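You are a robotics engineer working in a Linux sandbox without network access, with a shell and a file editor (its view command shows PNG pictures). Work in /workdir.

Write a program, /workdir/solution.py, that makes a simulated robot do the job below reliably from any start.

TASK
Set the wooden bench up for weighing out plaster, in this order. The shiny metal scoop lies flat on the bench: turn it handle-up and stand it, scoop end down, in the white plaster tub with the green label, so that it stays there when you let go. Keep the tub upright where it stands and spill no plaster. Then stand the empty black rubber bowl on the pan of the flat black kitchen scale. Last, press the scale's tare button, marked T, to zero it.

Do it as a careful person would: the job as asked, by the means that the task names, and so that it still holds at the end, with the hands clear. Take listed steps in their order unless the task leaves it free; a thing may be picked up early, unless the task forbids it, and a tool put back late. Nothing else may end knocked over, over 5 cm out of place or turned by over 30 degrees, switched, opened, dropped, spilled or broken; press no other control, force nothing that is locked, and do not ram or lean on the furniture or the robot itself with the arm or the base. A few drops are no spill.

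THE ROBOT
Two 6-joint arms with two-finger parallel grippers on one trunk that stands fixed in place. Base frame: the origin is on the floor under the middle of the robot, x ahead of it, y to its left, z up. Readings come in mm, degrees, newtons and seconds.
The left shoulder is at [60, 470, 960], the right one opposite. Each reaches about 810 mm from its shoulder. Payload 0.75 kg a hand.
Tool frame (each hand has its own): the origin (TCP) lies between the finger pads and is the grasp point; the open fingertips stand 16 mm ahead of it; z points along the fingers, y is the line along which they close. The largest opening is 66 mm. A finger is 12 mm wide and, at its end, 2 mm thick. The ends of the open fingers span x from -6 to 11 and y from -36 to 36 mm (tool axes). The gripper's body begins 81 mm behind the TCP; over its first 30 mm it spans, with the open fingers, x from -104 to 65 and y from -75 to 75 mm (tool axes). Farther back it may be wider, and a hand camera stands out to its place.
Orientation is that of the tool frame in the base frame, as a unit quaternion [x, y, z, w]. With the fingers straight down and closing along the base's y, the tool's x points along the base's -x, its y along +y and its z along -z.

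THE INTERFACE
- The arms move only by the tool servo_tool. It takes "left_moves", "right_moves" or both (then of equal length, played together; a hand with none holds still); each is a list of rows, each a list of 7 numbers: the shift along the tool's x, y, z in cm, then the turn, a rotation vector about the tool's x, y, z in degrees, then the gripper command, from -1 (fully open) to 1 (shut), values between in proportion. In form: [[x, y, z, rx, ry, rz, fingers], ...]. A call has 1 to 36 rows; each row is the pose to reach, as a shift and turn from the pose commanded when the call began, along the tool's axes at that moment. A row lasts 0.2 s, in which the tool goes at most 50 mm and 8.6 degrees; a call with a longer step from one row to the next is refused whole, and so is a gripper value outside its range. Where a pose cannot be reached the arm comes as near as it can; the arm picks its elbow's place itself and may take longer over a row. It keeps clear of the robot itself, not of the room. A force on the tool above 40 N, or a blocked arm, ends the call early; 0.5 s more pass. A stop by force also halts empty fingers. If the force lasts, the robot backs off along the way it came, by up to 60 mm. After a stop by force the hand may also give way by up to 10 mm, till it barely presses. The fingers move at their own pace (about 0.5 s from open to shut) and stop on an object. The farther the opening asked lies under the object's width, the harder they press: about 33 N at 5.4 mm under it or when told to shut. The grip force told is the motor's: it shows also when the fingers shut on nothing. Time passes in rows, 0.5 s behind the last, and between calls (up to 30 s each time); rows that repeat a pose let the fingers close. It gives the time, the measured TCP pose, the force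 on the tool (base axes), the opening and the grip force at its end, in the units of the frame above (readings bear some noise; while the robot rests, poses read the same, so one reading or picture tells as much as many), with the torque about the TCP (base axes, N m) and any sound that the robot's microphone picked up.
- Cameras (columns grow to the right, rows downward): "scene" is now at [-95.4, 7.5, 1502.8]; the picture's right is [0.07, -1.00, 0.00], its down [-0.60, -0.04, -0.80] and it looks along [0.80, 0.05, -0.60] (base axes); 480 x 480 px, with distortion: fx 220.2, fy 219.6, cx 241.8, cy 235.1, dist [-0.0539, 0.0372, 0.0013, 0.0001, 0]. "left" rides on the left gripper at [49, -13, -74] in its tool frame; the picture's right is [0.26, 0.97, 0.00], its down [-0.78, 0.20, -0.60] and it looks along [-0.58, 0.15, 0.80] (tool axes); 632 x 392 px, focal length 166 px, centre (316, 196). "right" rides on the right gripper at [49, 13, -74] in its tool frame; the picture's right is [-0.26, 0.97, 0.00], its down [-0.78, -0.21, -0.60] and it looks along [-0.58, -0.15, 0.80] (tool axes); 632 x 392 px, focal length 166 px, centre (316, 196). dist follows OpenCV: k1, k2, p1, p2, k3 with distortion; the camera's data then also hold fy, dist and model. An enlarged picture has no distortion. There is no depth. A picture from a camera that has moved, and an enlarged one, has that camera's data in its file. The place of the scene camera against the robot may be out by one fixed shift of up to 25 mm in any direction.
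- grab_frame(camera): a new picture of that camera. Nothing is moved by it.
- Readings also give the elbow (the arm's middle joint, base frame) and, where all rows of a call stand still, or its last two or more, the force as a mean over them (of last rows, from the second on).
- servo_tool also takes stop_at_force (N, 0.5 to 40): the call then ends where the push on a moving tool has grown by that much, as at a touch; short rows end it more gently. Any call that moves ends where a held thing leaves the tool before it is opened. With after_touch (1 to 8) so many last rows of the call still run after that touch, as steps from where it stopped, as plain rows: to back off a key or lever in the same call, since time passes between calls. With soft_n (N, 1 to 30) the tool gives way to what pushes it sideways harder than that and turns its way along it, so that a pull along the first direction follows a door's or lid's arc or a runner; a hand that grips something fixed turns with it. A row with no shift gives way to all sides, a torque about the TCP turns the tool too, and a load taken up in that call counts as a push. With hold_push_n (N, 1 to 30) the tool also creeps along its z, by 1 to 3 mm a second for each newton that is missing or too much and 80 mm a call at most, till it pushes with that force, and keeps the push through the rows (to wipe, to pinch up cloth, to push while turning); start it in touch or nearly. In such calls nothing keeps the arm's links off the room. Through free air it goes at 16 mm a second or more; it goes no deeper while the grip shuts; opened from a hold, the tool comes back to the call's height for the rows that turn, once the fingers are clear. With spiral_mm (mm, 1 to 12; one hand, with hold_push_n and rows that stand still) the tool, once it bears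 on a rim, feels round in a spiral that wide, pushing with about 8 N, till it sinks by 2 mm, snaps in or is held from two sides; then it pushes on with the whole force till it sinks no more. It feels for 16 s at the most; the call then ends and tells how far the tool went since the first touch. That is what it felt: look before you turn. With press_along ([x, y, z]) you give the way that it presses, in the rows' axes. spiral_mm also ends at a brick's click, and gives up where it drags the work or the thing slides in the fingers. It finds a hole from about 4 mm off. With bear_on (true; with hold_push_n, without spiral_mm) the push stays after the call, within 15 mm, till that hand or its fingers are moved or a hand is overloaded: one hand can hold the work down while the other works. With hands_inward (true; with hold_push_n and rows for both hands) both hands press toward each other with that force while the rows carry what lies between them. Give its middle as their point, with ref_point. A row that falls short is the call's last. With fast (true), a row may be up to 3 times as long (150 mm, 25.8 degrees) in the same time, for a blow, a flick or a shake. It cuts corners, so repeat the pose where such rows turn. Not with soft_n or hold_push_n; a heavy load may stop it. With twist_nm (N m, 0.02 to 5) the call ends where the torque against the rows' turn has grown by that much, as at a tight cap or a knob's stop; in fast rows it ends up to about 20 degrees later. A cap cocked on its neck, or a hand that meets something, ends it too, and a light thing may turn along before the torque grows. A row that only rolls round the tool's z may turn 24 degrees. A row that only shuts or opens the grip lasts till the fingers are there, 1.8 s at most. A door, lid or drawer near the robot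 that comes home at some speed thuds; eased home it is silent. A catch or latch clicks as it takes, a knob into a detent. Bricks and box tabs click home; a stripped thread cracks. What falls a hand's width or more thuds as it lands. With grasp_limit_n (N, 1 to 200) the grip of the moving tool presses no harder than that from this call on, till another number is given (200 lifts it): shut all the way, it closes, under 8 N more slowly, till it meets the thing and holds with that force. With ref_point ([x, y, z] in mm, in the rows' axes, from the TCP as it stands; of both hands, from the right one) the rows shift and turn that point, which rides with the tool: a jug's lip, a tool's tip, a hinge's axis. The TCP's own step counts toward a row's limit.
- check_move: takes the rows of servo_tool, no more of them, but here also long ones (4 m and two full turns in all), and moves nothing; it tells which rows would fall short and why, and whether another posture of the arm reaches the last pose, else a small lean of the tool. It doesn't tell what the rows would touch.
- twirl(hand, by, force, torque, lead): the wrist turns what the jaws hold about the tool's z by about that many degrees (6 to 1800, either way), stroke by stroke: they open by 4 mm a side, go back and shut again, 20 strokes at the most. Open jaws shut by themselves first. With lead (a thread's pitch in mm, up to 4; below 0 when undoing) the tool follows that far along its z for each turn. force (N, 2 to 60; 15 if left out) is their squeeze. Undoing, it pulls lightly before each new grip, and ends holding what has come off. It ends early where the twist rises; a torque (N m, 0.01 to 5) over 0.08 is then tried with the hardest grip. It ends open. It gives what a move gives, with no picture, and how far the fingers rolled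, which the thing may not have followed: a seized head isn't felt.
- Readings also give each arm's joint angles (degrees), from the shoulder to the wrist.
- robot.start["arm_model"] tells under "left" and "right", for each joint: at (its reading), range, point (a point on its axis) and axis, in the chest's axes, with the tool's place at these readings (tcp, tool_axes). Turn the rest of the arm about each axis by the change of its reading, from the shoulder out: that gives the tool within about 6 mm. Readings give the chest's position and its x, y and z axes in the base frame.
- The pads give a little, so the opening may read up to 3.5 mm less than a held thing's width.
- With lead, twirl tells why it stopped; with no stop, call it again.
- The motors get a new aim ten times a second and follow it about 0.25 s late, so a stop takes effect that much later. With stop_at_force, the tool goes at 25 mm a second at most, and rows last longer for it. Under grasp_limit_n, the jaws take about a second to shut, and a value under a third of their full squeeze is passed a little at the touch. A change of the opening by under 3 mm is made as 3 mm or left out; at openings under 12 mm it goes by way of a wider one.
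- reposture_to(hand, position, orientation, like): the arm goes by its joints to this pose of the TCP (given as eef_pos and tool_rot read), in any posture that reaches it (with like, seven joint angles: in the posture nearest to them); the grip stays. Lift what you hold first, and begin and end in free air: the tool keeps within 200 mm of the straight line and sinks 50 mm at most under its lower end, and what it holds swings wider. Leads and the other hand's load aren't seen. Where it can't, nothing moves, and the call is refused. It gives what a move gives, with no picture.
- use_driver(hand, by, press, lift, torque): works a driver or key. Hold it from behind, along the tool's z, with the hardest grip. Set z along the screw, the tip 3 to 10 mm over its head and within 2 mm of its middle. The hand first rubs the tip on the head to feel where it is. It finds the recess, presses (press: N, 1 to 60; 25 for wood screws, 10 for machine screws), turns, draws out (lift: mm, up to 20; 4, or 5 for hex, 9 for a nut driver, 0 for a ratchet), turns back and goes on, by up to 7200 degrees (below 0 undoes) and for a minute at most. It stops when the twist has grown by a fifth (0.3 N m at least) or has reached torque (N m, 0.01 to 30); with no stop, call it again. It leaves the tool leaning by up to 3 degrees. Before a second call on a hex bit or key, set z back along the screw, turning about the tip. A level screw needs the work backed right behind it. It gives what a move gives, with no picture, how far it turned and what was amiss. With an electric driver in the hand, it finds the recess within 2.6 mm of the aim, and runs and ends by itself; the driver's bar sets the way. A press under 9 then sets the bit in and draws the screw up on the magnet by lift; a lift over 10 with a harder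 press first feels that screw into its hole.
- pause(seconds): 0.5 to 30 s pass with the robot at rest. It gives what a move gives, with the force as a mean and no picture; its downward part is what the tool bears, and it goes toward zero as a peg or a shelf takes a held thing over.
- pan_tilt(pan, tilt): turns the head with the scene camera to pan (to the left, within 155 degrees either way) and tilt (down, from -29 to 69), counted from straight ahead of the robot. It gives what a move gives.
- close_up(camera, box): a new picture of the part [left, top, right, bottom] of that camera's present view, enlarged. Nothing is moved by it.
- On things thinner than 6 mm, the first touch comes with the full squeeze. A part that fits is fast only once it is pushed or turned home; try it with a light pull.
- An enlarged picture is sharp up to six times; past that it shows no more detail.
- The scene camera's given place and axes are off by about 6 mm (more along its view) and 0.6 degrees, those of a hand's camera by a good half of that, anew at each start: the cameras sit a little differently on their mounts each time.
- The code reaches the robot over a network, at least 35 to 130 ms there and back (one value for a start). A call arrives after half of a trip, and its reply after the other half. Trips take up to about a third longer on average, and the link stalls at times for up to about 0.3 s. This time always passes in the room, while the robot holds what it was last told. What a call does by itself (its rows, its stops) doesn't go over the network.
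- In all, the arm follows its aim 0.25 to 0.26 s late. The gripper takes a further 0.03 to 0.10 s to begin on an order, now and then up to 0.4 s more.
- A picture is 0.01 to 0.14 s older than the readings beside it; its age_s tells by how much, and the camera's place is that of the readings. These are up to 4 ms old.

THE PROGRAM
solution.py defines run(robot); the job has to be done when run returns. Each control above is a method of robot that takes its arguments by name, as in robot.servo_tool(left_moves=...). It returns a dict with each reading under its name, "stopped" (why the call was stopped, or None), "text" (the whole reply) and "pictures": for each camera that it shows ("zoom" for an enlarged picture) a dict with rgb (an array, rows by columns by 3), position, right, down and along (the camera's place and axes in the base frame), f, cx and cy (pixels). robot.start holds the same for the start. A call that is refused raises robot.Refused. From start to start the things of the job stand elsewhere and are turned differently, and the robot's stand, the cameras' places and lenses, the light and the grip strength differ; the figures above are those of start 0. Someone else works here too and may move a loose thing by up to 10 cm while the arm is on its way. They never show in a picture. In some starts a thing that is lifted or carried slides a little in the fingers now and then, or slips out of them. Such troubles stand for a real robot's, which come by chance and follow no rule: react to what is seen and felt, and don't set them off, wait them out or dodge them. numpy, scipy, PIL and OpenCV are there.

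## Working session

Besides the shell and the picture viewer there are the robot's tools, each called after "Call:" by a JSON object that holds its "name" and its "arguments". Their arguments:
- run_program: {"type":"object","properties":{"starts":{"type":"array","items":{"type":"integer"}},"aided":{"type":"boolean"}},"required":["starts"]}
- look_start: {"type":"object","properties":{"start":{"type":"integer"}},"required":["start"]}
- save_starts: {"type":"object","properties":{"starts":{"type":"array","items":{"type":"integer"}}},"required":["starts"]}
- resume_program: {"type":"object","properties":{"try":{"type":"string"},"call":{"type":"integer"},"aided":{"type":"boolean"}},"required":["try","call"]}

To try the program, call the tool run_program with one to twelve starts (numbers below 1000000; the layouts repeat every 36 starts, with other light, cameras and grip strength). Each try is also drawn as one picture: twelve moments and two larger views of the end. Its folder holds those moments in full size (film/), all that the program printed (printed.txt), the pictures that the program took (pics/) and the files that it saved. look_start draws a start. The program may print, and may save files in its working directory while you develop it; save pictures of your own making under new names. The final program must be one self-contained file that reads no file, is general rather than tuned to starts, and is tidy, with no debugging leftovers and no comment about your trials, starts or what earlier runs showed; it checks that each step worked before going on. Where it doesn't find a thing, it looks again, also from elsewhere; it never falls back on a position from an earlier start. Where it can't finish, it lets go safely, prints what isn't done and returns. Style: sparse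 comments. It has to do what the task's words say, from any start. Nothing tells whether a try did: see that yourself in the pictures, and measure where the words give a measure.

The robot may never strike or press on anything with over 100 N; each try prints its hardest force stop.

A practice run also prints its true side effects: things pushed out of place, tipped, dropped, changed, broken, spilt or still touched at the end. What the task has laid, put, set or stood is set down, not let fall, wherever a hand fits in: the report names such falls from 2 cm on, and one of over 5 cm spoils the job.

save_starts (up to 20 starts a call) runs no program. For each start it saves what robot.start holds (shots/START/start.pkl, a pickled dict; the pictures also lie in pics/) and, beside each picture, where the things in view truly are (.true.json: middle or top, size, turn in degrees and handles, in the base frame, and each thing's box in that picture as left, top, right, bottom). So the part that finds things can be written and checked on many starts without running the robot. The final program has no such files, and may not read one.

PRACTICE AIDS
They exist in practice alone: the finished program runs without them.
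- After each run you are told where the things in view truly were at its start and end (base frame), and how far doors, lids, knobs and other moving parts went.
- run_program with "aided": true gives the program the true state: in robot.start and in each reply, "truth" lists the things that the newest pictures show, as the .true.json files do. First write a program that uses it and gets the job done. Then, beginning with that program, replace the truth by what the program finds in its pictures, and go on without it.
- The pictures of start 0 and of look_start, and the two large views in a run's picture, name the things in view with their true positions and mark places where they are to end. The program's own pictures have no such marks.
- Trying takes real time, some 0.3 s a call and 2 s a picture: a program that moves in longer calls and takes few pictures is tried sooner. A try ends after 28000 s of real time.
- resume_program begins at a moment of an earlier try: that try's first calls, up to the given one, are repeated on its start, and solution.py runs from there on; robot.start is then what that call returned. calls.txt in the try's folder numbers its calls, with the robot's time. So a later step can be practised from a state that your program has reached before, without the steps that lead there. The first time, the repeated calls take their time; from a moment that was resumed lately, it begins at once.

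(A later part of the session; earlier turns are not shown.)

```bash
cd /workdir; ls -R runs/003_start0 | head -70; cat runs/003_start0/calls.txt; head -c 6000 runs/003_start0/printed.txt
```

```text
runs/003_start0:
calls.txt
film
film.png
pics
printed.txt
solution.py

runs/003_start0/film:
00_0s.png
01_0s.png
02_5s.png
03_5s.png
04_5s.png
05_5s.png
06_7s.png
07_7s.png
08_7s.png
09_7s.png
10_10s.png
11_10s.png

runs/003_start0/pics:
000_left.json
000_left.png
000_right.json
000_right.png
000_scene.json
000_scene.png
005_scene.json
005_scene.png
006_zoom.json
006_zoom.png
008_left.json
008_left.png
009_zoom.json
009_zoom.png
1 2.8 s reposture_to
2 5.3 s reposture_to
3 6.5 s pan_tilt
4 6.5 s grab_frame
5 6.6 s close_up
6 8.5 s reposture_to
7 8.6 s grab_frame
8 8.7 s close_up
9 10.1 s servo_tool
clock: 2.8
left_eef_pos: [253.6, 642.5, 1153.9]
left_tool_rot: [-0.001, 1.0, -0.01, -0.011]
left_force: [10.2, 7.7, 11.1]
left_torque: [-0.26, 0.41, 0.08]
left_width: 66.0
left_grasp_force: 0.1
left_joint angles: [-41.6, -15.3, 0.0, 88.1, -0.1, 108.8, -41.6]
left_elbow: [43.9, 455.9, 1265.1]
right_eef_pos: [296.3, -194.1, 1167.4]
right_tool_rot: [0.0, 1.0, -0.003, -0.003]
right_force: [4.2, 4.7, 5.6]
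right_torque: [-0.22, 0.2, 0.02]
right_width: 66.0
right_grasp_force: 0.2
right_joint angles: [49.4, 5.4, 0.0, 62.2, 0.0, 112.9, 49.4]
right_elbow: [117.2, -403.1, 1253.1]
chest position: [-0.1, 0.1, 960.1]
chest axes: [[1.0, 0.0, 0.0], [0.0, 1.0, 0.0], [0.0, 0.0, 1.0]]
head pan, tilt: [3.8, 36.7]
clock: 5.3
left_eef_pos: [253.3, 642.4, 1153.6]
left_tool_rot: [-0.002, 1.0, -0.01, -0.011]
left_force: [8.7, 6.6, 8.1]
left_torque: [-0.22, 0.35, 0.07]
left_width: 66.0
left_grasp_force: 0.0
left_joint angles: [-41.7, -15.3, 0.0, 88.2, -0.1, 108.8, -41.6]
left_elbow: [44.1, 455.0, 1265.0]
right_eef_pos: [254.2, -642.5, 1154.1]
right_tool_rot: [0.0, 1.0, 0.01, -0.01]
right_force: [9.7, -7.4, 9.8]
right_torque: [0.32, 0.17, 0.0]
right_width: 66.0
right_grasp_force: 0.0
right_joint angles: [-41.7, -15.1, 0.0, 88.0, 0.1, 108.9, -41.7]
right_elbow: [44.1, -456.2, 1265.0]
chest position: [-0.1, 0.1, 960.1]
chest axes: [[1.0, 0.0, 0.0], [0.0, 1.0, 0.0], [0.0, 0.0, 1.0]]
head pan, tilt: [3.8, 36.7]
clock: 6.5
left_eef_pos: [253.2, 642.4, 1153.5]
left_tool_rot: [-0.002, 1.0, -0.01, -0.011]
left_force: [8.5, 6.4, 9.6]
left_torque: [-0.19, 0.35, 0.06]
left_width: 66.0
left_grasp_force: 0.0
left_joint angles: [-41.7, -15.4, 0.0, 88.3, -0.1, 108.8, -41.6]
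left_elbow: [44.1, 455.0, 1265.0]
right_eef_pos: [253.7, -642.8, 1154.0]
right_tool_rot: [0.0, 1.0, 0.01, -0.01]
right_force: [10.2, -6.8, 10.2]
right_torque: [0.27, 0.15, 0.0]
right_width: 66.0
right_grasp_force: 0.0
right_joint angles: [-41.8, -15.2, 0.0, 88.0, 0.1, 108.8, -41.8]
right_elbow: [44.1, -456.2, 1265.0]
chest position: [-0.1, 0.1, 960.1]
chest axes: [[1.0, 0.0, 0.0], [0.0, 1.0, 0.0], [0.0, 0.0, 1.0]]
head pan, tilt: [-0.1, 42.0] dict_keys(['stopped', 'text', 'clock', 'left_eef_pos', 'left_tool_rot', 'left_force', 'left_torque', 'left_width', 'left_grasp_force', 'left_joint angles', 'left_elbow', 'right_eef_pos', 'right_tool_rot', 'right_force', 'right_torque', 'right_width', 'right_grasp_force', 'right_joint angles', 'right_elbow', 'chest position', 'chest axes', 'head pan, tilt', 'truth', 'pictures'])
taken dict_keys(['stopped', 'text', 'taken', 'truth', 'pictures']) {'position': array([-1.0040e+02, -1.0000e-01,  1.4927e+03]), 'right': array([-0.0015, -1.    ,  0.    ]), 'down': array([-0.6693,  0.001 , -0.743 ]), 'along': array([ 0.743 , -0.0011, -0.6693]), 'f': 220.2, 'cx': 241.8, 'cy': 235.1, 'fy': 219.6, 'dist': array([-0.0539,  0.0372,  0.0013,  0.0001,  0.    ]), 'model': 'radial', 'age_s': 0.127}
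{'name': 'flour scoop', 'centre': [579.0, 360.0, 901.0], 'size': [219.0, 75.0, 41.0], 'yaw': -84.0, 'tilt': 0, 'foot_top_z': [880.0, 921.0], 'handles': [[587.0, 295.0, 905.0]]}
{'name': 'plaster tub', 'centre': [688.0, 108.0, 930.0], 'size': [120.0, 117.0, 100.0], 'yaw': 95.0, 'tilt': 0, 'foot_top_z': [880.0, 980.0]}
{'name': 'rubber bowl', 'centre': [569.0, -101.0, 910.0], 'size': [120.0, 117.0, 60.0], 'yaw': 83.0, 'tilt': 0, 'foot_top_z': [880.0, 940.0]}
{'name': 'kitchen scale pan', 'top': [578.0, -280.0, 898.0], 'size': [146.0, 140.0], 'yaw': -90.0}
{'name': 'kitchen scale tare button', 'centre': [474.0, -335.0, 899.0], 'handles': [[474.0, -335.0, 901.0]], 'moves': 'slides', 'axis': [0.0, 0.0, -1.0], 'now': -0.0, 'shut_open': [0.0, 2.0]}
1.97 times; it has an f, cx and cy of its own {'position': array([-1.0040e+02, -1.0000e-01,  1.4927e+03]), 'right': array([-0.0015, -1.    ,  0.    ]), 'down': array([-0.6693,  0.001 , -0.743 ]), 'along': array([ 0.743 , -0.0011, -0.6693]), 'f': 432.7, 'cx': 243.7, 'cy': 270.5, 'age_s': 0.117, 'rgb': (480, 480, 3)}
clock: 8.5
left_eef_pos: [476.3, 362.0, 1044.7]
left_tool_rot: [0.0, 1.0, 0.001, -0.011]
left_force: [-17.0, 4.9, -5.3]
left_torque: [0.0, 0.46, -0.06]
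left_width: 66.0
left_grasp_force: 0.1
left_joint angles: [14.4, 14.9, 0.0, 73.3, 0.2, 93.1, 14.4]
left_elbow: [190.0, 435.9, 1234.9]
right_eef_pos: [253.6, -642.9, 1153.7]
right_tool_rot: [0.001, 1.0, 0.01, -0.01]
right_force: [8.7, -6.7, 8.7]
right_torque: [0.22, 0.11, 0.01]
right_width: 66.0
right_grasp_force: 0.1
right_joint angles: [-41.8, -15.2, 0.0, 88.1, 0.1, 108.8, -41.8]
right_elbow: [44.1, -456.2, 1265.0]
chest position: [-0.1, 0.1, 960.1]
chest axes: [[1.0, -0.0001, 0.0], [0.0001, 1.0, 0.0], [0.0, 0.0, 1.0]]
head pan, tilt: [-0.1, 42.0]
1.96 times; it has an f, cx and cy of its own {'position': array([ 429.7,  348.1, 1119. ]), 'right': array([-0.2571,  0.9664,  0.0065]), 'down': array([0.7878, 0.2057, 0.5806]), 'along': array([ 0.5598,  0.1544, -0.8141]), 'f': 325.4, 'cx': 316.0, 'cy': 196.0, 'age_s': 0.125, 'rgb': (392, 632, 3)}
clock: 10.1
left_eef_pos: [537.5, 359.8, 1043.1]
left_tool_rot: [-0.001, 1.0, 0.0, -0.007]
left_force: [-24.5, 5.5, -10.5]
left_torque: [-0.15, -0.43, 0.05]
left_width: 66.0
left_grasp_force: 0.0
left_joint angles: [12.9, 28.9, 0.0, 51.7, 0.2, 100.2, 13.0]
left_elbow: [251.9, 426.1, 1194.0]
right_eef_pos: [253.5, -642.8, 1153.7]
right_tool_rot: [0.001, 1.0, 0.01, -0.01]
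right_force: [8.3, -6.3, 7.1]
right_torque: [0.24, 0.12, 0.03]
right_width: 66.0
right_grasp_force: 0.1
right_joint angles: [-41.9, -15.3, 0.0, 88.2, 0.1, 108.8, -41.8]
right_elbow: [44.1, -456.2, 1265.0]
left joints allow a turn about the tool's z of: [180.0, -160.0]
chest position: [-0.1, 0.1, 960.1]
chest axes: [[1.0, 0.0, 0.0], [0.0, 1.0, 0.0], [0.0, 0.0, 1.0]]
head pan, tilt: [-0.1, 42.0] dict_keys([])
Traceback (most recent call last):
```

View /workdir/runs/003_start0/pics/006_zoom.png

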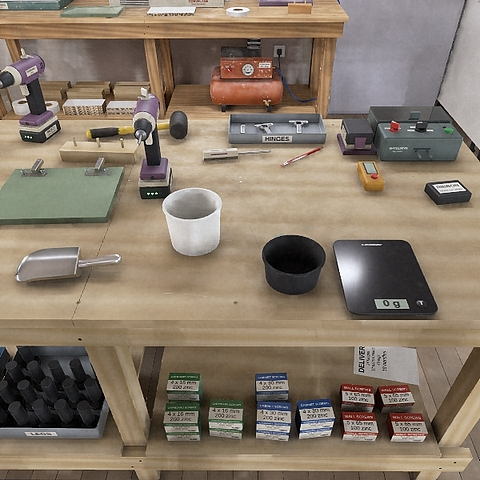

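View /workdir/runs/003_start0/pics/009_zoom.png

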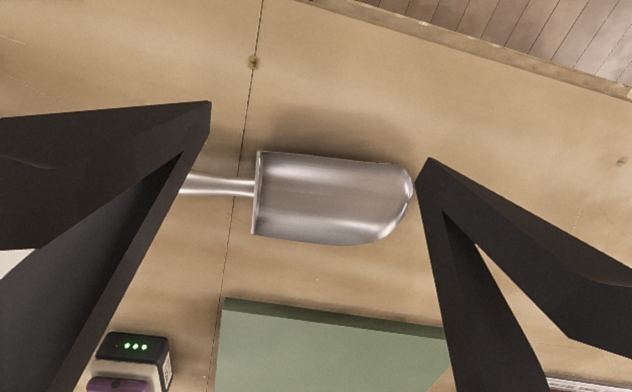

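View /workdir/runs/003_start0/film.png

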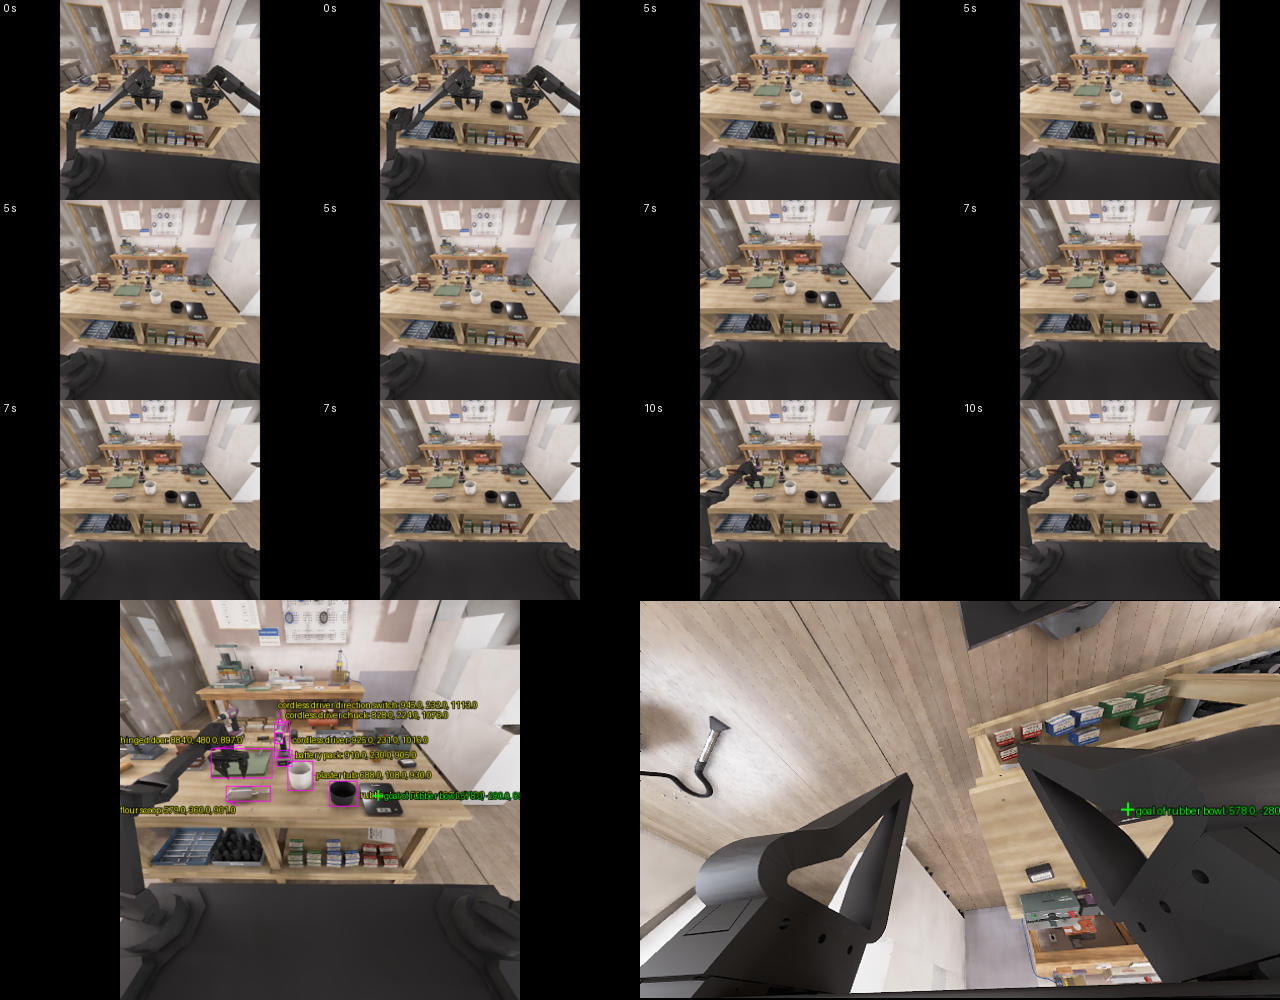

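```bash
mkdir -p /workdir/dev; cd /workdir/dev; cat > k0.py <<'E'
import numpy as np, pickle, cv2
from scipy.spatial.transform import Rotation as Rot

def unit(v):
    v=np.asarray(v,float); return v/np.linalg.norm(v,axis=-1,keepdims=True)

class Arm:
    def __init__(s,robot,side):
        s.robot=robot; s.side=side
        s.take(robot.start); s.cmd=(s.p.copy(),s.R.copy()); s.grip=-1
        m=robot.start['arm_model'][side]
        s.S=np.array(m['point'][1])+robot.start['chest position']
    def take(s,r):
        s.r=r; s.p=np.array(r[s.side+'_eef_pos'],float); s.R=Rot.from_quat(r[s.side+'_tool_rot']).as_matrix()
    def jump(s,p,R):
        r=s.robot.reposture_to(hand=s.side,position=list(map(float,p)),orientation=Rot.from_matrix(R).as_quat().tolist())
        s.take(r); s.cmd=(np.array(p,float),R); return r
    def go(s,p,R=None,grip=None,step=30,turn=7,hold=1,**kw):
        p0,R0=s.cmd; R=R0 if R is None else R; p=np.array(p,float)
        if grip is not None: s.grip=grip
        rv=Rot.from_matrix(R0.T@R).as_rotvec(degrees=True); d=R0.T@(p-p0)
        n=int(max(1,np.ceil(np.linalg.norm(d)/step),np.ceil(np.linalg.norm(rv)/turn)))
        rows=[[*(d*k/n/10),*(rv*k/n),s.grip] for k in range(1,n+1)]
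        rows+= [rows[-1]]*hold
        r=s.robot.servo_tool(**{s.side+'_moves':np.array(rows).tolist()},**kw)
        s.take(r); s.cmd=(p,R)
        print(s.side,'go',p.round(1),'err',(s.p-p).round(1),'rot',Rot.from_matrix(s.R@R.T).as_rotvec(degrees=True).round(1),'F',r[s.side+'_force'],'q',r[s.side+'_joint angles'],'w',r[s.side+'_width'],r['stopped'])
        return r
DOWN=Rot.from_quat([0,1,0,0]).as_matrix()
def ori(yaw,tilt,roll=0):
    return Rot.from_euler('z',yaw,degrees=True).as_matrix()@Rot.from_euler('y',-tilt,degrees=True).as_matrix()@DOWN@Rot.from_euler('z',roll,degrees=True).as_matrix()
def project(c,P):
    P=np.asarray(P,float)-c['position']; z=P@c['along']; x=P@c['right']/z; y=P@c['down']/z
    if 'dist' in c:
        k1,k2,p1,p2,k3=c['dist']; r2=x*x+y*y; g=1+k1*r2+k2*r2**2+k3*r2**3
        x,y=x*g+2*p1*x*y+p2*(r2+2*x*x),y*g+p1*(r2+2*y*y)+2*p2*x*y
    return np.stack([c['f']*x+c['cx'],c.get('fy',c['f'])*y+c['cy']],-1)
def zoom(robot,name,cam,P,half):
    u,v=project(cam,P)
    h,w=cam['rgb'].shape[:2]; hw=half*w/h
    b=[max(0,u-hw),max(0,v-half),min(w,u+hw),min(h,v+half)]
    z=robot.close_up(camera=name,box=[int(round(x)) for x in b]); print(z['text'])
    return z['pictures']['zoom']
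E
cat > e1.py <<'E'
def run(robot):
    L=Arm(robot,'left'); R=Arm(robot,'right')
    T={t['name']:t for t in robot.start['truth']}
    L.jump([250,640,1160],DOWN); R.jump([250,-640,1160],DOWN)
    robot.pan_tilt(pan=0,tilt=42)
    c=robot.grab_frame(camera='scene')['pictures']['scene']
    for n in ('flour scoop','plaster tub','rubber bowl','kitchen scale'):
        zoom(robot,'scene',c,T[n]['centre'],35)
    tub=np.array(T['plaster tub']['centre'])
    d=unit((tub-L.S)*[1,1,0]); yaw=np.degrees(np.arctan2(d[1],d[0]))
    L.jump(tub-d*130+[0,0,200],ori(yaw,30))
    L.go(tub-d*10+[0,0,170],ori(yaw,60,180-10) if 0 else ori(yaw,60))
    c=robot.grab_frame(camera='left')['pictures']['left']
    zoom(robot,'left',c,tub+[0,0,30],80)
    L.go(tub-d*130+[0,0,200],ori(yaw,30))
    sc=np.array(T['flour scoop']['centre'])
    for p,o in ((sc+[-90,-10,90],ori(-10,30)),(sc+[-70,-60,60],ori(-10,20,90)),(sc+[-150,-30,40],ori(-10,50))):
        L.go(L.cmd[0]*[1,1,0]+[0,0,1080],L.cmd[1])
        L.go(p*[1,1,0]+[0,0,1050],o)
        L.go(p,o)
        c=robot.grab_frame(camera='left')['pictures']['left']
        zoom(robot,'left',c,sc,90)
    b=np.array(T['kitchen scale tare button']['centre'])
    R.jump(b+[-20,0,150],ori(18,10))
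    R.go(b+[-10,0,70])
    c=robot.grab_frame(camera='right')['pictures']['right']
    zoom(robot,'right',c,b+[0,30,0],60)
    R.go(b+[-10,0,50],grip=1,hold=4)
    c=robot.grab_frame(camera='right')['pictures']['right']
    zoom(robot,'right',c,b,60)
E
cat k0.py e1.py > ../solution.py
```

```text
(no output)
```

Call:
{"name": "run_program", "arguments": {"starts": [0], "aided": true}}

```text
start 0: the program ran to its end; ended at 36 s after 35 calls; force stops 0; side effects: none; picture: runs/004_start0/film.png
truly, at the start (base frame, mm): flour scoop middle [579.0, 360.0, 901.0], turned -84.0 degrees; plaster tub middle [688.0, 108.0, 930.0], turned 95.0 degrees; rubber bowl middle [569.0, -101.0, 910.0], turned 83.0 degrees; kitchen scale pan top [578.0, -280.0, 898.0], turned -90.0 degrees; kitchen scale tare button middle [474.0, -335.0, 899.0], slid to -0.0 (shut 0.0, open 2.0); kitchen scale middle [560.0, -280.0, 889.0], turned -90.0 degrees
truly, at the end (base frame, mm): flour scoop middle [579.0, 360.0, 901.0], turned -84.0 degrees; plaster tub middle [688.0, 108.0, 930.0], turned 95.0 degrees; rubber bowl middle [569.0, -101.0, 910.0], turned 83.0 degrees; kitchen scale pan top [578.0, -280.0, 898.0], turned -90.0 degrees; kitchen scale tare button middle [474.0, -335.0, 899.0], slid to -0.0 (shut 0.0, open 2.0); kitchen scale middle [560.0, -280.0, 889.0], turned -90.0 degrees; cordless driver chuck middle [828.0, 224.0, 1076.0], turned to -0.0 degrees (shut 0.0, open 360.0)
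truly, parts that move: kitchen scale tare button slides from 0 (shut) to 2 (open) mm: -0 at the start, -0 to -0 on the way, -0 at the end; cordless driver chuck turns from 0 (shut) to 360 (open) degrees: -0 at the start, -0 to -0 on the way, -0 at the end; cordless driver trigger slides from 0 (shut) to 8 (open) mm: -0 at the start, -0 to -0 on the way, -0 at the end; cordless driver direction switch turns from 0 (shut) to 90 (open) degrees: 0 at the start, 0 to 0 on the way, 0 at the end; fourth hinge screw slides from 0 (shut) to 10 (open) mm: 0 at the start, 0 to 0 on the way, 0 at the end
6.69 times; it has an f, cx and cy of its own
6.79 times; it has an f, cx and cy of its own
6.80 times; it has an f, cx and cy of its own
6.75 times; it has an f, cx and cy of its own
left go [ 679.3  113.  1100. ] err [ -0.    0.7 -11.7] rot [0.8 1.3 0.1] F [-22.0, 12.3, -5.4] q [29.9, 43.6, 0.0, 35.5, -0.1, 42.6, 0.0] w 66.0 None
2.45 times; it has an f, cx and cy of its own
left go [ 575.4  172.9 1130. ] err [  3.9  -1.8 -24.7] rot [1.4 2.3 0.2] F [-7.1, 3.6, -9.3] q [30.0, 39.8, 0.0, 24.4, -0.1, 88.6, 0.0] w 66.0 None
left go [ 575.4  172.9 1080. ] err [  5.2  -3.  -33.1] rot [ 1.7  2.8 -0. ] F [28.7, -16.0, 7.9] q [30.0, 33.4, 0.0, 47.4, -0.1, 72.5, 0.0] w 66.0 None
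left go [ 489.  350. 1050.] err [  2.    1.8 -15.1] rot [ 0.8  2.2 -0.1] F [16.4, -5.7, 4.1] q [16.9, -0.2, 0.0, 99.4, -4.3, 53.3, 8.3] w 66.0 None
left go [489. 350. 991.] err [-1.5  3.3 -0.1] rot [0.2 0.3 0.1] F [2.3, -0.1, 7.1] q [16.9, 0.2, 0.0, 108.3, -5.3, 42.2, 9.8] w 66.0 None
2.17 times; it has an f, cx and cy of its own
left go [ 489.  350. 1080.] err [  1.8   2.  -20.2] rot [0.9 2.5 0.3] F [0.9, 0.3, -9.8] q [17.0, -0.6, 0.0, 95.1, -4.5, 58.4, 8.6] w 66.0 None
left go [ 509.  300. 1050.] err [-2.1  1.3 -5. ] rot [0.1 0.9 0.5] F [-15.4, 6.5, -7.6] q [22.4, 10.7, 0.0, 81.3, -4.5, 69.5, -76.3] w 66.0 None
left go [509. 300. 961.] err [-0.2  0.2 -0.6] rot [ 0.2  0.5 -0.1] F [2.7, -0.7, 7.0] q [22.5, 13.5, 0.0, 93.7, -5.2, 53.8, -75.3] w 66.0 None
2.18 times; it has an f, cx and cy of its own
left go [ 509.  300. 1080.] err [  2.   -0.3 -24.2] rot [1.2 2.7 0.4] F [-0.1, 1.1, -8.6] q [22.5, 12.9, 0.0, 75.6, -4.6, 74.9, -76.8] w 66.0 None
left go [ 429.  330. 1050.] err [  2.1  -0.1 -12.8] rot [ 0.7  1.7 -0.2] F [12.7, -6.3, 3.2] q [27.1, -17.4, 0.0, 125.6, -28.3, 28.0, 36.6] w 66.0 None
left go [429. 330. 941.] err [ 2.   2.4 -0.3] rot [-0.   0.   0.5] F [0.9, -0.6, 3.6] q [27.0, -7.5, 0.0, 138.3, -87.4, 13.4, 98.8] w 66.0 None
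2.18 times; it has an f, cx and cy of its own
right go [ 464. -335.  969.] err [-2.8  1.1  0.5] rot [-0.3  0.3  0.2] F [1.9, 0.5, 5.7] q [18.8, 8.2, 0.0, 97.7, -0.2, 64.6, 0.7] w 66.0 None
3.26 times; it has an f, cx and cy of its own
right go [ 464. -335.  949.] err [-1.8  1.   0.3] rot [-0.4  0.4  0.1] F [2.8, 0.6, 6.2] q [18.8, 9.6, 0.0, 99.8, -0.3, 61.2, 0.7] w 0.0 None
3.26 times; it has an f, cx and cy of its own
```

```bash
cd /workdir; ls runs/004_start0/pics/*.png; cat > dev/mont.py <<'E'
import sys,cv2,numpy as np
out=sys.argv[1]; cols=int(sys.argv[2]); sc=float(sys.argv[3]); fs=sys.argv[4:]
ims=[cv2.imread(f) for f in fs]
ims=[cv2.resize(i,None,fx=sc,fy=sc,interpolation=cv2.INTER_AREA if sc<1 else cv2.INTER_CUBIC) for i in ims]
H=max(i.shape[0] for i in ims); W=max(i.shape[1] for i in ims)
rows=(len(ims)+cols-1)//cols
M=np.zeros((rows*H,cols*W,3),np.uint8)
for k,(i,f) in enumerate(zip(ims,fs)):
    p=f.split('/'); lab=(p[-3] if len(p)>2 and p[-2] in('pics','film') else (p[-2] if len(p)>1 else ''))+' '+p[-1][:-4]
    cv2.putText(i,lab,(3,13),0,0.42,(0,255,255),1)
    M[k//cols*H:k//cols*H+i.shape[0],k%cols*W:k%cols*W+i.shape[1]]=i
cv2.imwrite(out,M)
E
P=runs/004_start0/pics; python3 dev/mont.py m.png 2 1.3 $(ls $P/*zoom.png | head -4); python3 dev/mont.py m2.png 2 1 $(ls $P/*zoom.png | tail -6)
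```

```text
runs/004_start0/pics/000_left.png
runs/004_start0/pics/000_right.png
runs/004_start0/pics/000_scene.png
runs/004_start0/pics/005_scene.png
runs/004_start0/pics/006_zoom.png
runs/004_start0/pics/007_zoom.png
runs/004_start0/pics/008_zoom.png
runs/004_start0/pics/009_zoom.png
runs/004_start0/pics/012_left.png
runs/004_start0/pics/013_zoom.png
runs/004_start0/pics/019_left.png
runs/004_start0/pics/020_zoom.png
runs/004_start0/pics/025_left.png
runs/004_start0/pics/026_zoom.png
runs/004_start0/pics/032_left.png
runs/004_start0/pics/033_zoom.png
runs/004_start0/pics/036_right.png
runs/004_start0/pics/037_zoom.png
runs/004_start0/pics/040_right.png
runs/004_start0/pics/041_zoom.png
```

View /workdir/m.png

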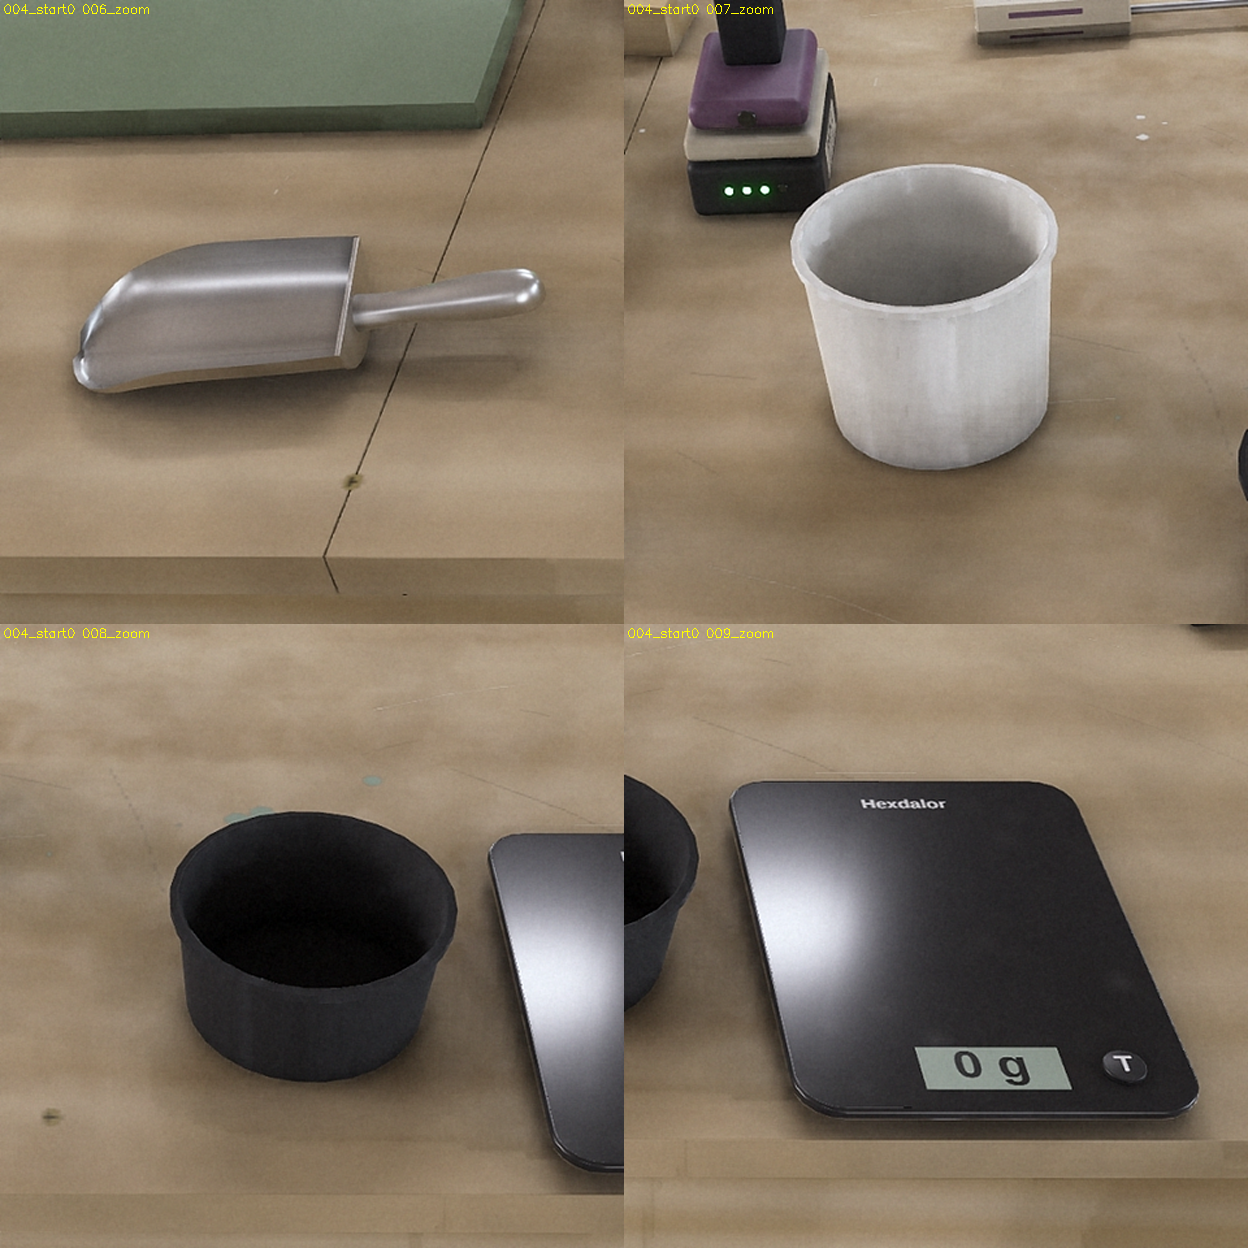

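View /workdir/m2.png

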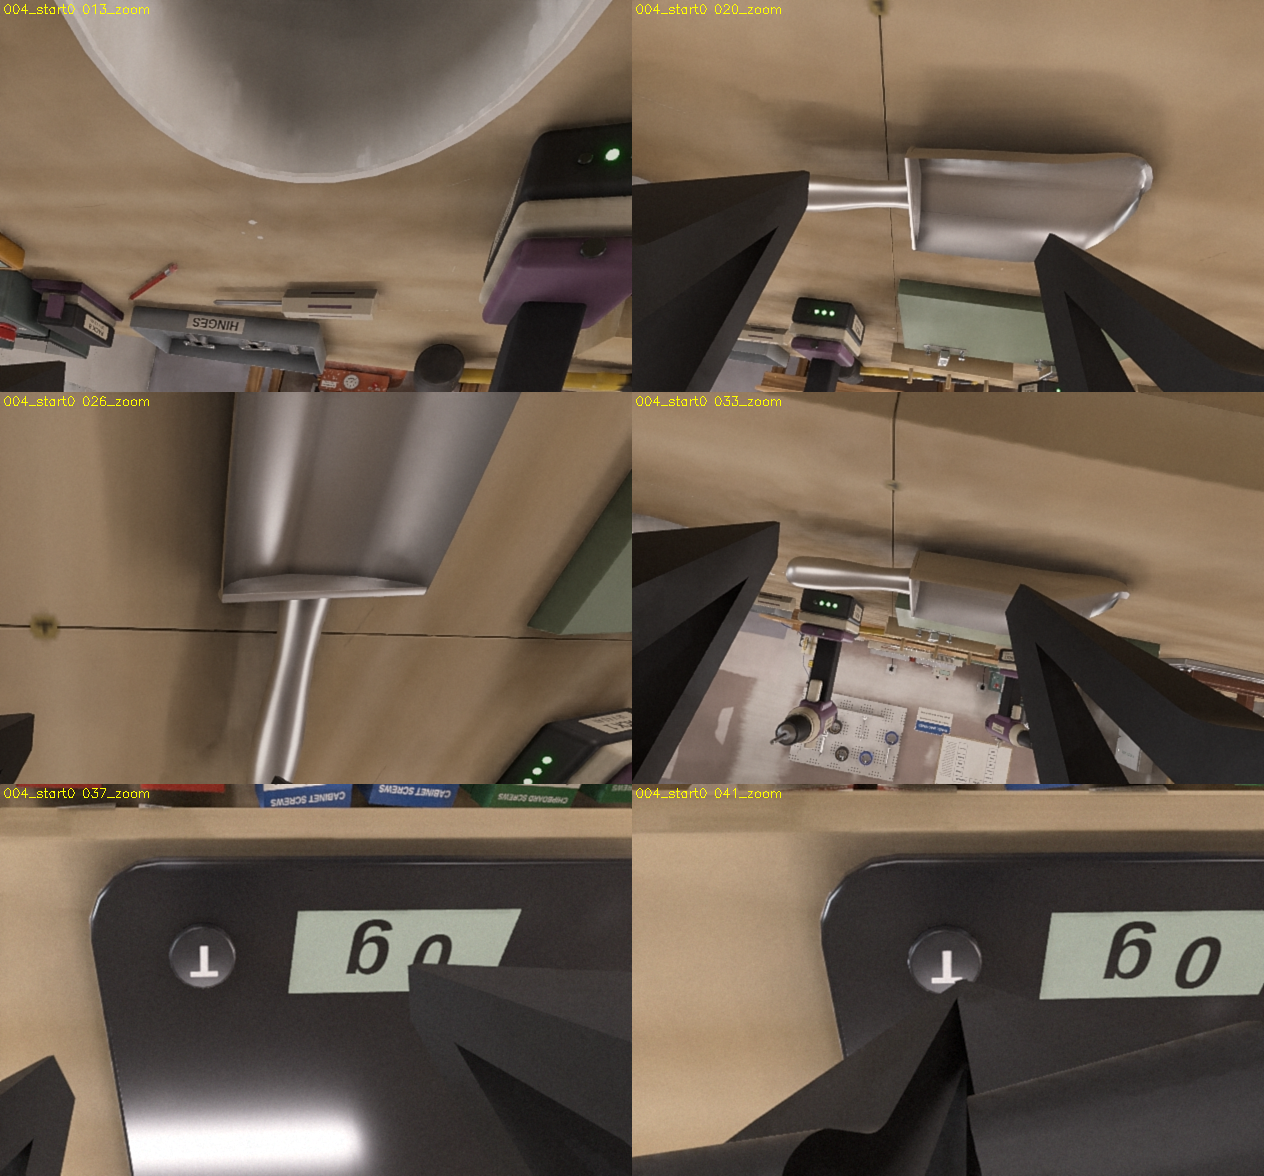

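```bash
cd /workdir; P=runs/004_start0/pics; python3 dev/mont.py m.png 2 1 $P/012_left.png $P/019_left.png $P/025_left.png $P/032_left.png $P/036_right.png $P/040_right.png; ls $P | head -30; cat $P/006_zoom.json; cat $P/013_zoom.json
```

```text
000_left.json
000_left.png
000_right.json
000_right.png
000_scene.json
000_scene.png
005_scene.json
005_scene.png
006_zoom.json
006_zoom.png
007_zoom.json
007_zoom.png
008_zoom.json
008_zoom.png
009_zoom.json
009_zoom.png
012_left.json
012_left.png
013_zoom.json
013_zoom.png
019_left.json
019_left.png
020_zoom.json
020_zoom.png
025_left.json
025_left.png
026_zoom.json
026_zoom.png
032_left.json
032_left.png
{"position": [-100.4, -0.1, 1492.7], "right": [-0.0015, -1.0, 0.0], "down": [-0.6693, 0.001, -0.743], "along": [0.743, -0.0011, -0.6693], "f": 1473.0, "cx": 834.0, "cy": 261.7, "age_s": 0.117}{"position": [596.4, 146.0, 1085.8], "right": [0.3645, 0.9054, -0.2179], "down": [0.012, 0.2294, 0.9732], "along": [0.9311, -0.3573, 0.0727], "f": 406.7, "cx": 196.0, "cy": 480.1, "age_s": 0.112}
```

View /workdir/m.png

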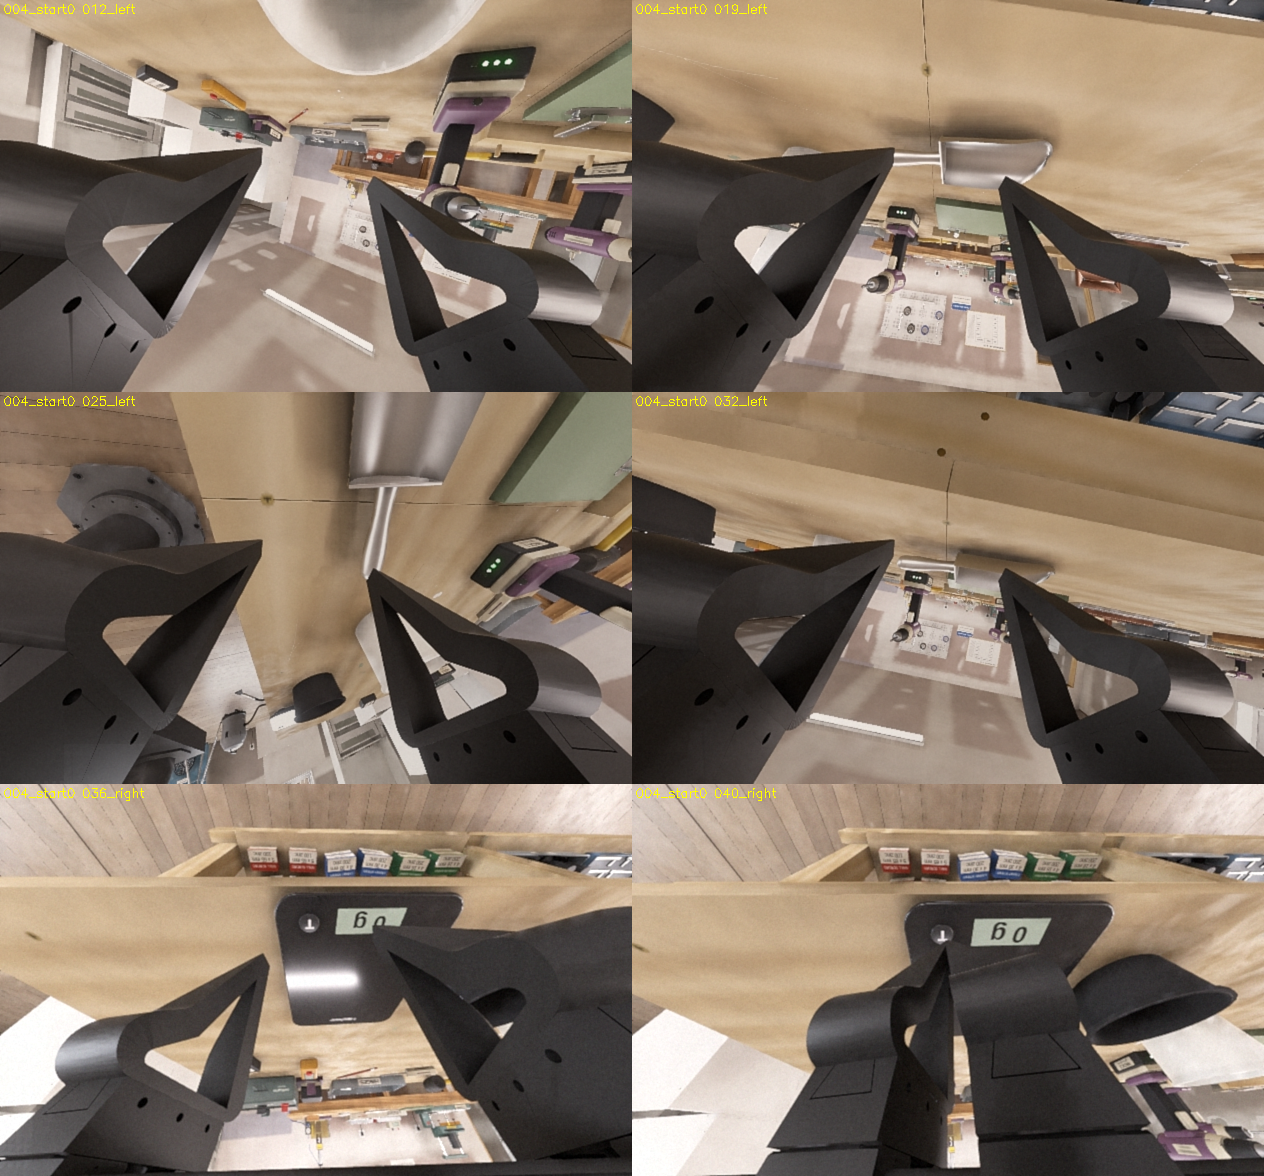

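```bash
cd /workdir/dev; cat > truth.py <<'E'
import json,pickle,numpy as np
def load(i):
    T={}
    for c in ('scene','left','right'):
        for t in json.load(open(f'/workdir/shots/{i}/pics/000_{c}.true.json'))['things']: T[t['name']]=t
    return T
E
cat > reach.py <<'E'
import numpy as np
from truth import load
from scipy.spatial.transform import Rotation as Rot
SL=np.array([60,470,960.]); SR=np.array([60,-470,960.])
print('scoop')
for i in range(36):
    T=load(i); s=T['flour scoop']; c=np.array(s['centre']); y=np.radians(s['yaw']); h=np.array([np.cos(y),np.sin(y),0]); n=np.array([-h[1],h[0],0])
    g=c+62*h; g[2]=905; t=np.array(T['plaster tub']['centre'])
    rt=np.hypot(*(t-SL)[:2])
    # max alpha at tub
    am=max(a for a in range(-20,60) if np.hypot(rt-200*np.cos(np.radians(a)),1175-960+200*np.sin(np.radians(a)))<592)
    res=[]
    for a in range(-45,46,5):
        for b in range(-45,46,5):
            A,B=np.radians([a,b]); z=-np.sin(A)*h+np.cos(A)*(np.sin(B)*n-np.cos(B)*np.array([0,0,1]))
            D=np.linalg.norm(g-200*z-SL)
            if D<585: res.append((abs(b),a,b,D))
    d=[r for r in res if 0<=r[1]<=am]
    print(i,'r',int(np.hypot(*(g-SL)[:2])),'rt',int(rt),'amax',am,'direct',(min(d)[0],[r[1] for r in d if r[0]==min(d)[0]]) if d else None,'any',min(res)[:3] if res else None)
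print('bowl')
for i in range(36):
    T=load(i); b=np.array(T['rubber bowl']['centre']); p=np.array(T['kitchen scale pan']['top']);t=np.array(T['plaster tub']['centre'])
    print(i,int(np.hypot(*(b-SR)[:2])),int(np.hypot(*(p-SR)[:2])),'bowl-tub',int(np.hypot(*(b-t)[:2])),'bowl-pan',(b-p)[:2])
E
python3 reach.py
```

```text
scoop
0 r 552 rt 724 amax 13 direct (0, [0, 5]) any (0, -45, 0)
1 r 465 rt 663 amax 32 direct (0, [0, 5, 10, 15, 20, 25, 30]) any (0, -45, 0)
2 r 593 rt 716 amax 17 direct (5, [10, 15]) any (0, 20, 0)
3 r 489 rt 623 amax 42 direct (0, [0, 5, 10, 15, 20, 25, 30, 35, 40]) any (0, -30, 0)
4 r 444 rt 650 amax 36 direct (0, [0, 5, 10, 15, 20, 25, 30, 35]) any (0, -40, 0)
5 r 699 rt 666 amax 32 direct (45, [0]) any (35, -45, 35)
6 r 511 rt 679 amax 28 direct (0, [0, 5, 10, 15, 20]) any (0, -45, 0)
7 r 490 rt 553 amax 58 direct (0, [0, 5, 10, 15, 20, 25, 30, 35, 40, 45]) any (0, -20, 0)
8 r 529 rt 601 amax 47 direct (0, [0, 5, 10, 15, 20, 25, 30, 35, 40, 45]) any (0, -25, 0)
9 r 616 rt 601 amax 47 direct (10, [25, 30, 35, 40, 45]) any (10, 25, -10)
10 r 546 rt 525 amax 59 direct (0, [0, 5]) any (0, -45, 0)
11 r 587 rt 736 amax 8 direct (10, [0, 5]) any (0, -45, 0)
12 r 656 rt 694 amax 24 direct None any (0, -45, 0)
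13 r 435 rt 725 amax 13 direct (0, [0, 5, 10]) any (0, -45, 0)
14 r 492 rt 590 amax 50 direct (0, [0, 5, 10, 15, 20, 25, 30, 35, 40, 45]) any (0, -45, 0)
15 r 690 rt 693 amax 24 direct None any (0, -45, 0)
16 r 598 rt 686 amax 26 direct (0, [10, 15, 20, 25]) any (0, 10, 0)
17 r 554 rt 605 amax 46 direct (0, [0, 5, 10, 15, 20, 25, 30, 35, 40, 45]) any (0, -10, 0)
18 r 579 rt 677 amax 29 direct (5, [0, 5]) any (0, -45, 0)
19 r 651 rt 598 amax 48 direct None any (0, -45, 0)
20 r 523 rt 709 amax 19 direct (0, [0, 5, 10, 15]) any (0, -35, 0)
21 r 489 rt 669 amax 31 direct (0, [0, 5, 10, 15, 20, 25, 30]) any (0, -45, 0)
22 r 587 rt 597 amax 48 direct (0, [10, 15, 20, 25, 30, 35, 40, 45]) any (0, 10, 0)
23 r 558 rt 574 amax 53 direct (0, [0, 5, 10, 15, 20, 25, 30, 35, 40, 45]) any (0, 0, 0)
24 r 569 rt 694 amax 24 direct (0, [5, 10, 15, 20]) any (0, 5, 0)
25 r 475 rt 681 amax 28 direct (0, [0, 5, 10, 15, 20, 25]) any (0, -30, 0)
26 r 603 rt 655 amax 35 direct (15, [0, 5, 10]) any (0, -45, 0)
27 r 525 rt 614 amax 44 direct (0, [0, 5, 10, 15, 20, 25, 30, 35, 40]) any (0, -45, 0)
28 r 601 rt 723 amax 14 direct (20, [0]) any (0, -45, 0)
29 r 529 rt 647 amax 37 direct (0, [0, 5, 10, 15, 20, 25, 30, 35]) any (0, -45, 0)
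30 r 509 rt 607 amax 46 direct (0, [0, 5, 10, 15, 20, 25, 30, 35]) any (0, -45, 0)
31 r 621 rt 739 amax 7 direct (20, [0, 5]) any (0, -45, 0)
32 r 668 rt 586 amax 51 direct (30, [0, 5]) any (30, -25, -30)
33 r 585 rt 692 amax 24 direct (0, [10, 15, 20]) any (0, 10, 0)
34 r 616 rt 647 amax 37 direct (25, [0]) any (0, -45, 0)
35 r 591 rt 596 amax 48 direct (20, [0]) any (0, -45, 0)
bowl
0 628 551 bowl-tub 240 bowl-pan [ -9. 179.]
1 670 551 bowl-tub 192 bowl-pan [ 34. 190.]
2 685 616 bowl-tub 214 bowl-pan [-13. 163.]
3 647 551 bowl-tub 176 bowl-pan [ 16. 177.]
4 663 593 bowl-tub 208 bowl-pan [-50. 180.]
5 681 598 bowl-tub 178 bowl-pan [  7. 176.]
6 665 551 bowl-tub 182 bowl-pan [ 15. 208.]
7 723 593 bowl-tub 172 bowl-pan [ 17. 197.]
8 679 623 bowl-tub 185 bowl-pan [-38. 176.]
9 702 551 bowl-tub 222 bowl-pan [ 71. 192.]
10 716 570 bowl-tub 269 bowl-pan [ 63. 179.]
11 748 598 bowl-tub 171 bowl-pan [ 84. 178.]
12 620 551 bowl-tub 211 bowl-pan [-15. 173.]
13 685 593 bowl-tub 189 bowl-pan [-66. 225.]
14 656 551 bowl-tub 185 bowl-pan [  9. 202.]
15 745 593 bowl-tub 177 bowl-pan [ 47. 196.]
16 699 646 bowl-tub 192 bowl-pan [-18. 170.]
17 623 570 bowl-tub 188 bowl-pan [-75. 199.]
18 651 551 bowl-tub 197 bowl-pan [ 17. 181.]
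19 760 637 bowl-tub 204 bowl-pan [  2. 214.]
20 725 637 bowl-tub 202 bowl-pan [-29. 196.]
21 724 604 bowl-tub 207 bowl-pan [ 45. 187.]
22 640 551 bowl-tub 173 bowl-pan [-15. 206.]
23 669 593 bowl-tub 164 bowl-pan [-22. 160.]
24 611 525 bowl-tub 220 bowl-pan [ 35. 170.]
25 615 598 bowl-tub 206 bowl-pan [-72. 174.]
26 689 637 bowl-tub 189 bowl-pan [-62. 178.]
27 668 570 bowl-tub 151 bowl-pan [  8. 172.]
28 712 593 bowl-tub 188 bowl-pan [-82. 273.]
29 670 551 bowl-tub 190 bowl-pan [ 30. 196.]
30 687 551 bowl-tub 198 bowl-pan [ 53. 193.]
31 728 616 bowl-tub 219 bowl-pan [ 24. 184.]
32 744 616 bowl-tub 218 bowl-pan [ 37. 194.]
33 709 598 bowl-tub 187 bowl-pan [ 44. 169.]
34 663 598 bowl-tub 187 bowl-pan [-22. 187.]
35 651 570 bowl-tub 176 bowl-pan [-29. 191.]
```

```bash
cd /workdir/dev; cat > util.py <<'E'
import json,cv2,numpy as np
from k0 import project,unit
def loadpic(path):
    c=json.load(open(path+'.json')); c={k:(np.array(v,float) if isinstance(v,list) else v) for k,v in c.items()}
    c['rgb']=cv2.imread(path+'.png')[...,::-1].copy(); return c
def rect(c,O,U,V,ur,vr,s):
    u=np.arange(ur[0],ur[1],1/s); v=np.arange(vr[0],vr[1],1/s)
    P=np.asarray(O,float)+u[None,:,None]*np.asarray(U,float)+v[:,None,None]*np.asarray(V,float)
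    uv=project(c,P).astype(np.float32)
    im=cv2.remap(c['rgb'],uv[...,0],uv[...,1],cv2.INTER_CUBIC)
    for a in range(int(np.ceil(ur[0]/10))*10,ur[1],10):
        x=int((a-ur[0])*s); cv2.line(im,(x,0),(x,8),(255,255,0)); 
        if a%20==0: cv2.putText(im,str(a),(x-10,20),0,0.35,(255,255,0))
    for a in range(int(np.ceil(vr[0]/10))*10,vr[1],10):
        y=int((a-vr[0])*s); cv2.line(im,(0,y),(8,y),(255,255,0))
        if a%20==0: cv2.putText(im,str(a),(10,y+4),0,0.35,(255,255,0))
    return im
E
cat > g1.py <<'E'
from util import *
P='/workdir/runs/004_start0/pics/'
a=rect(loadpic(P+'009_zoom'),[560,-280,898],[0,-1,0],[-1,0,0],(-110,110),(-140,140),3)
y=np.radians(-84); h=np.array([np.cos(y),np.sin(y),0]); n=np.array([-h[1],h[0],0])
b=rect(loadpic(P+'006_zoom'),[579,360,921],h,-n,(-130,130),(-70,70),3)
c=rect(loadpic('/workdir/runs/003_start0/pics/009_zoom'),[579,360,921],h,-n,(-130,130),(-70,70),3)
cv2.imwrite('../m.png',np.hstack([a,np.vstack([b,c])])[...,::-1])
E
python3 g1.py
```

```text
(no output)
```

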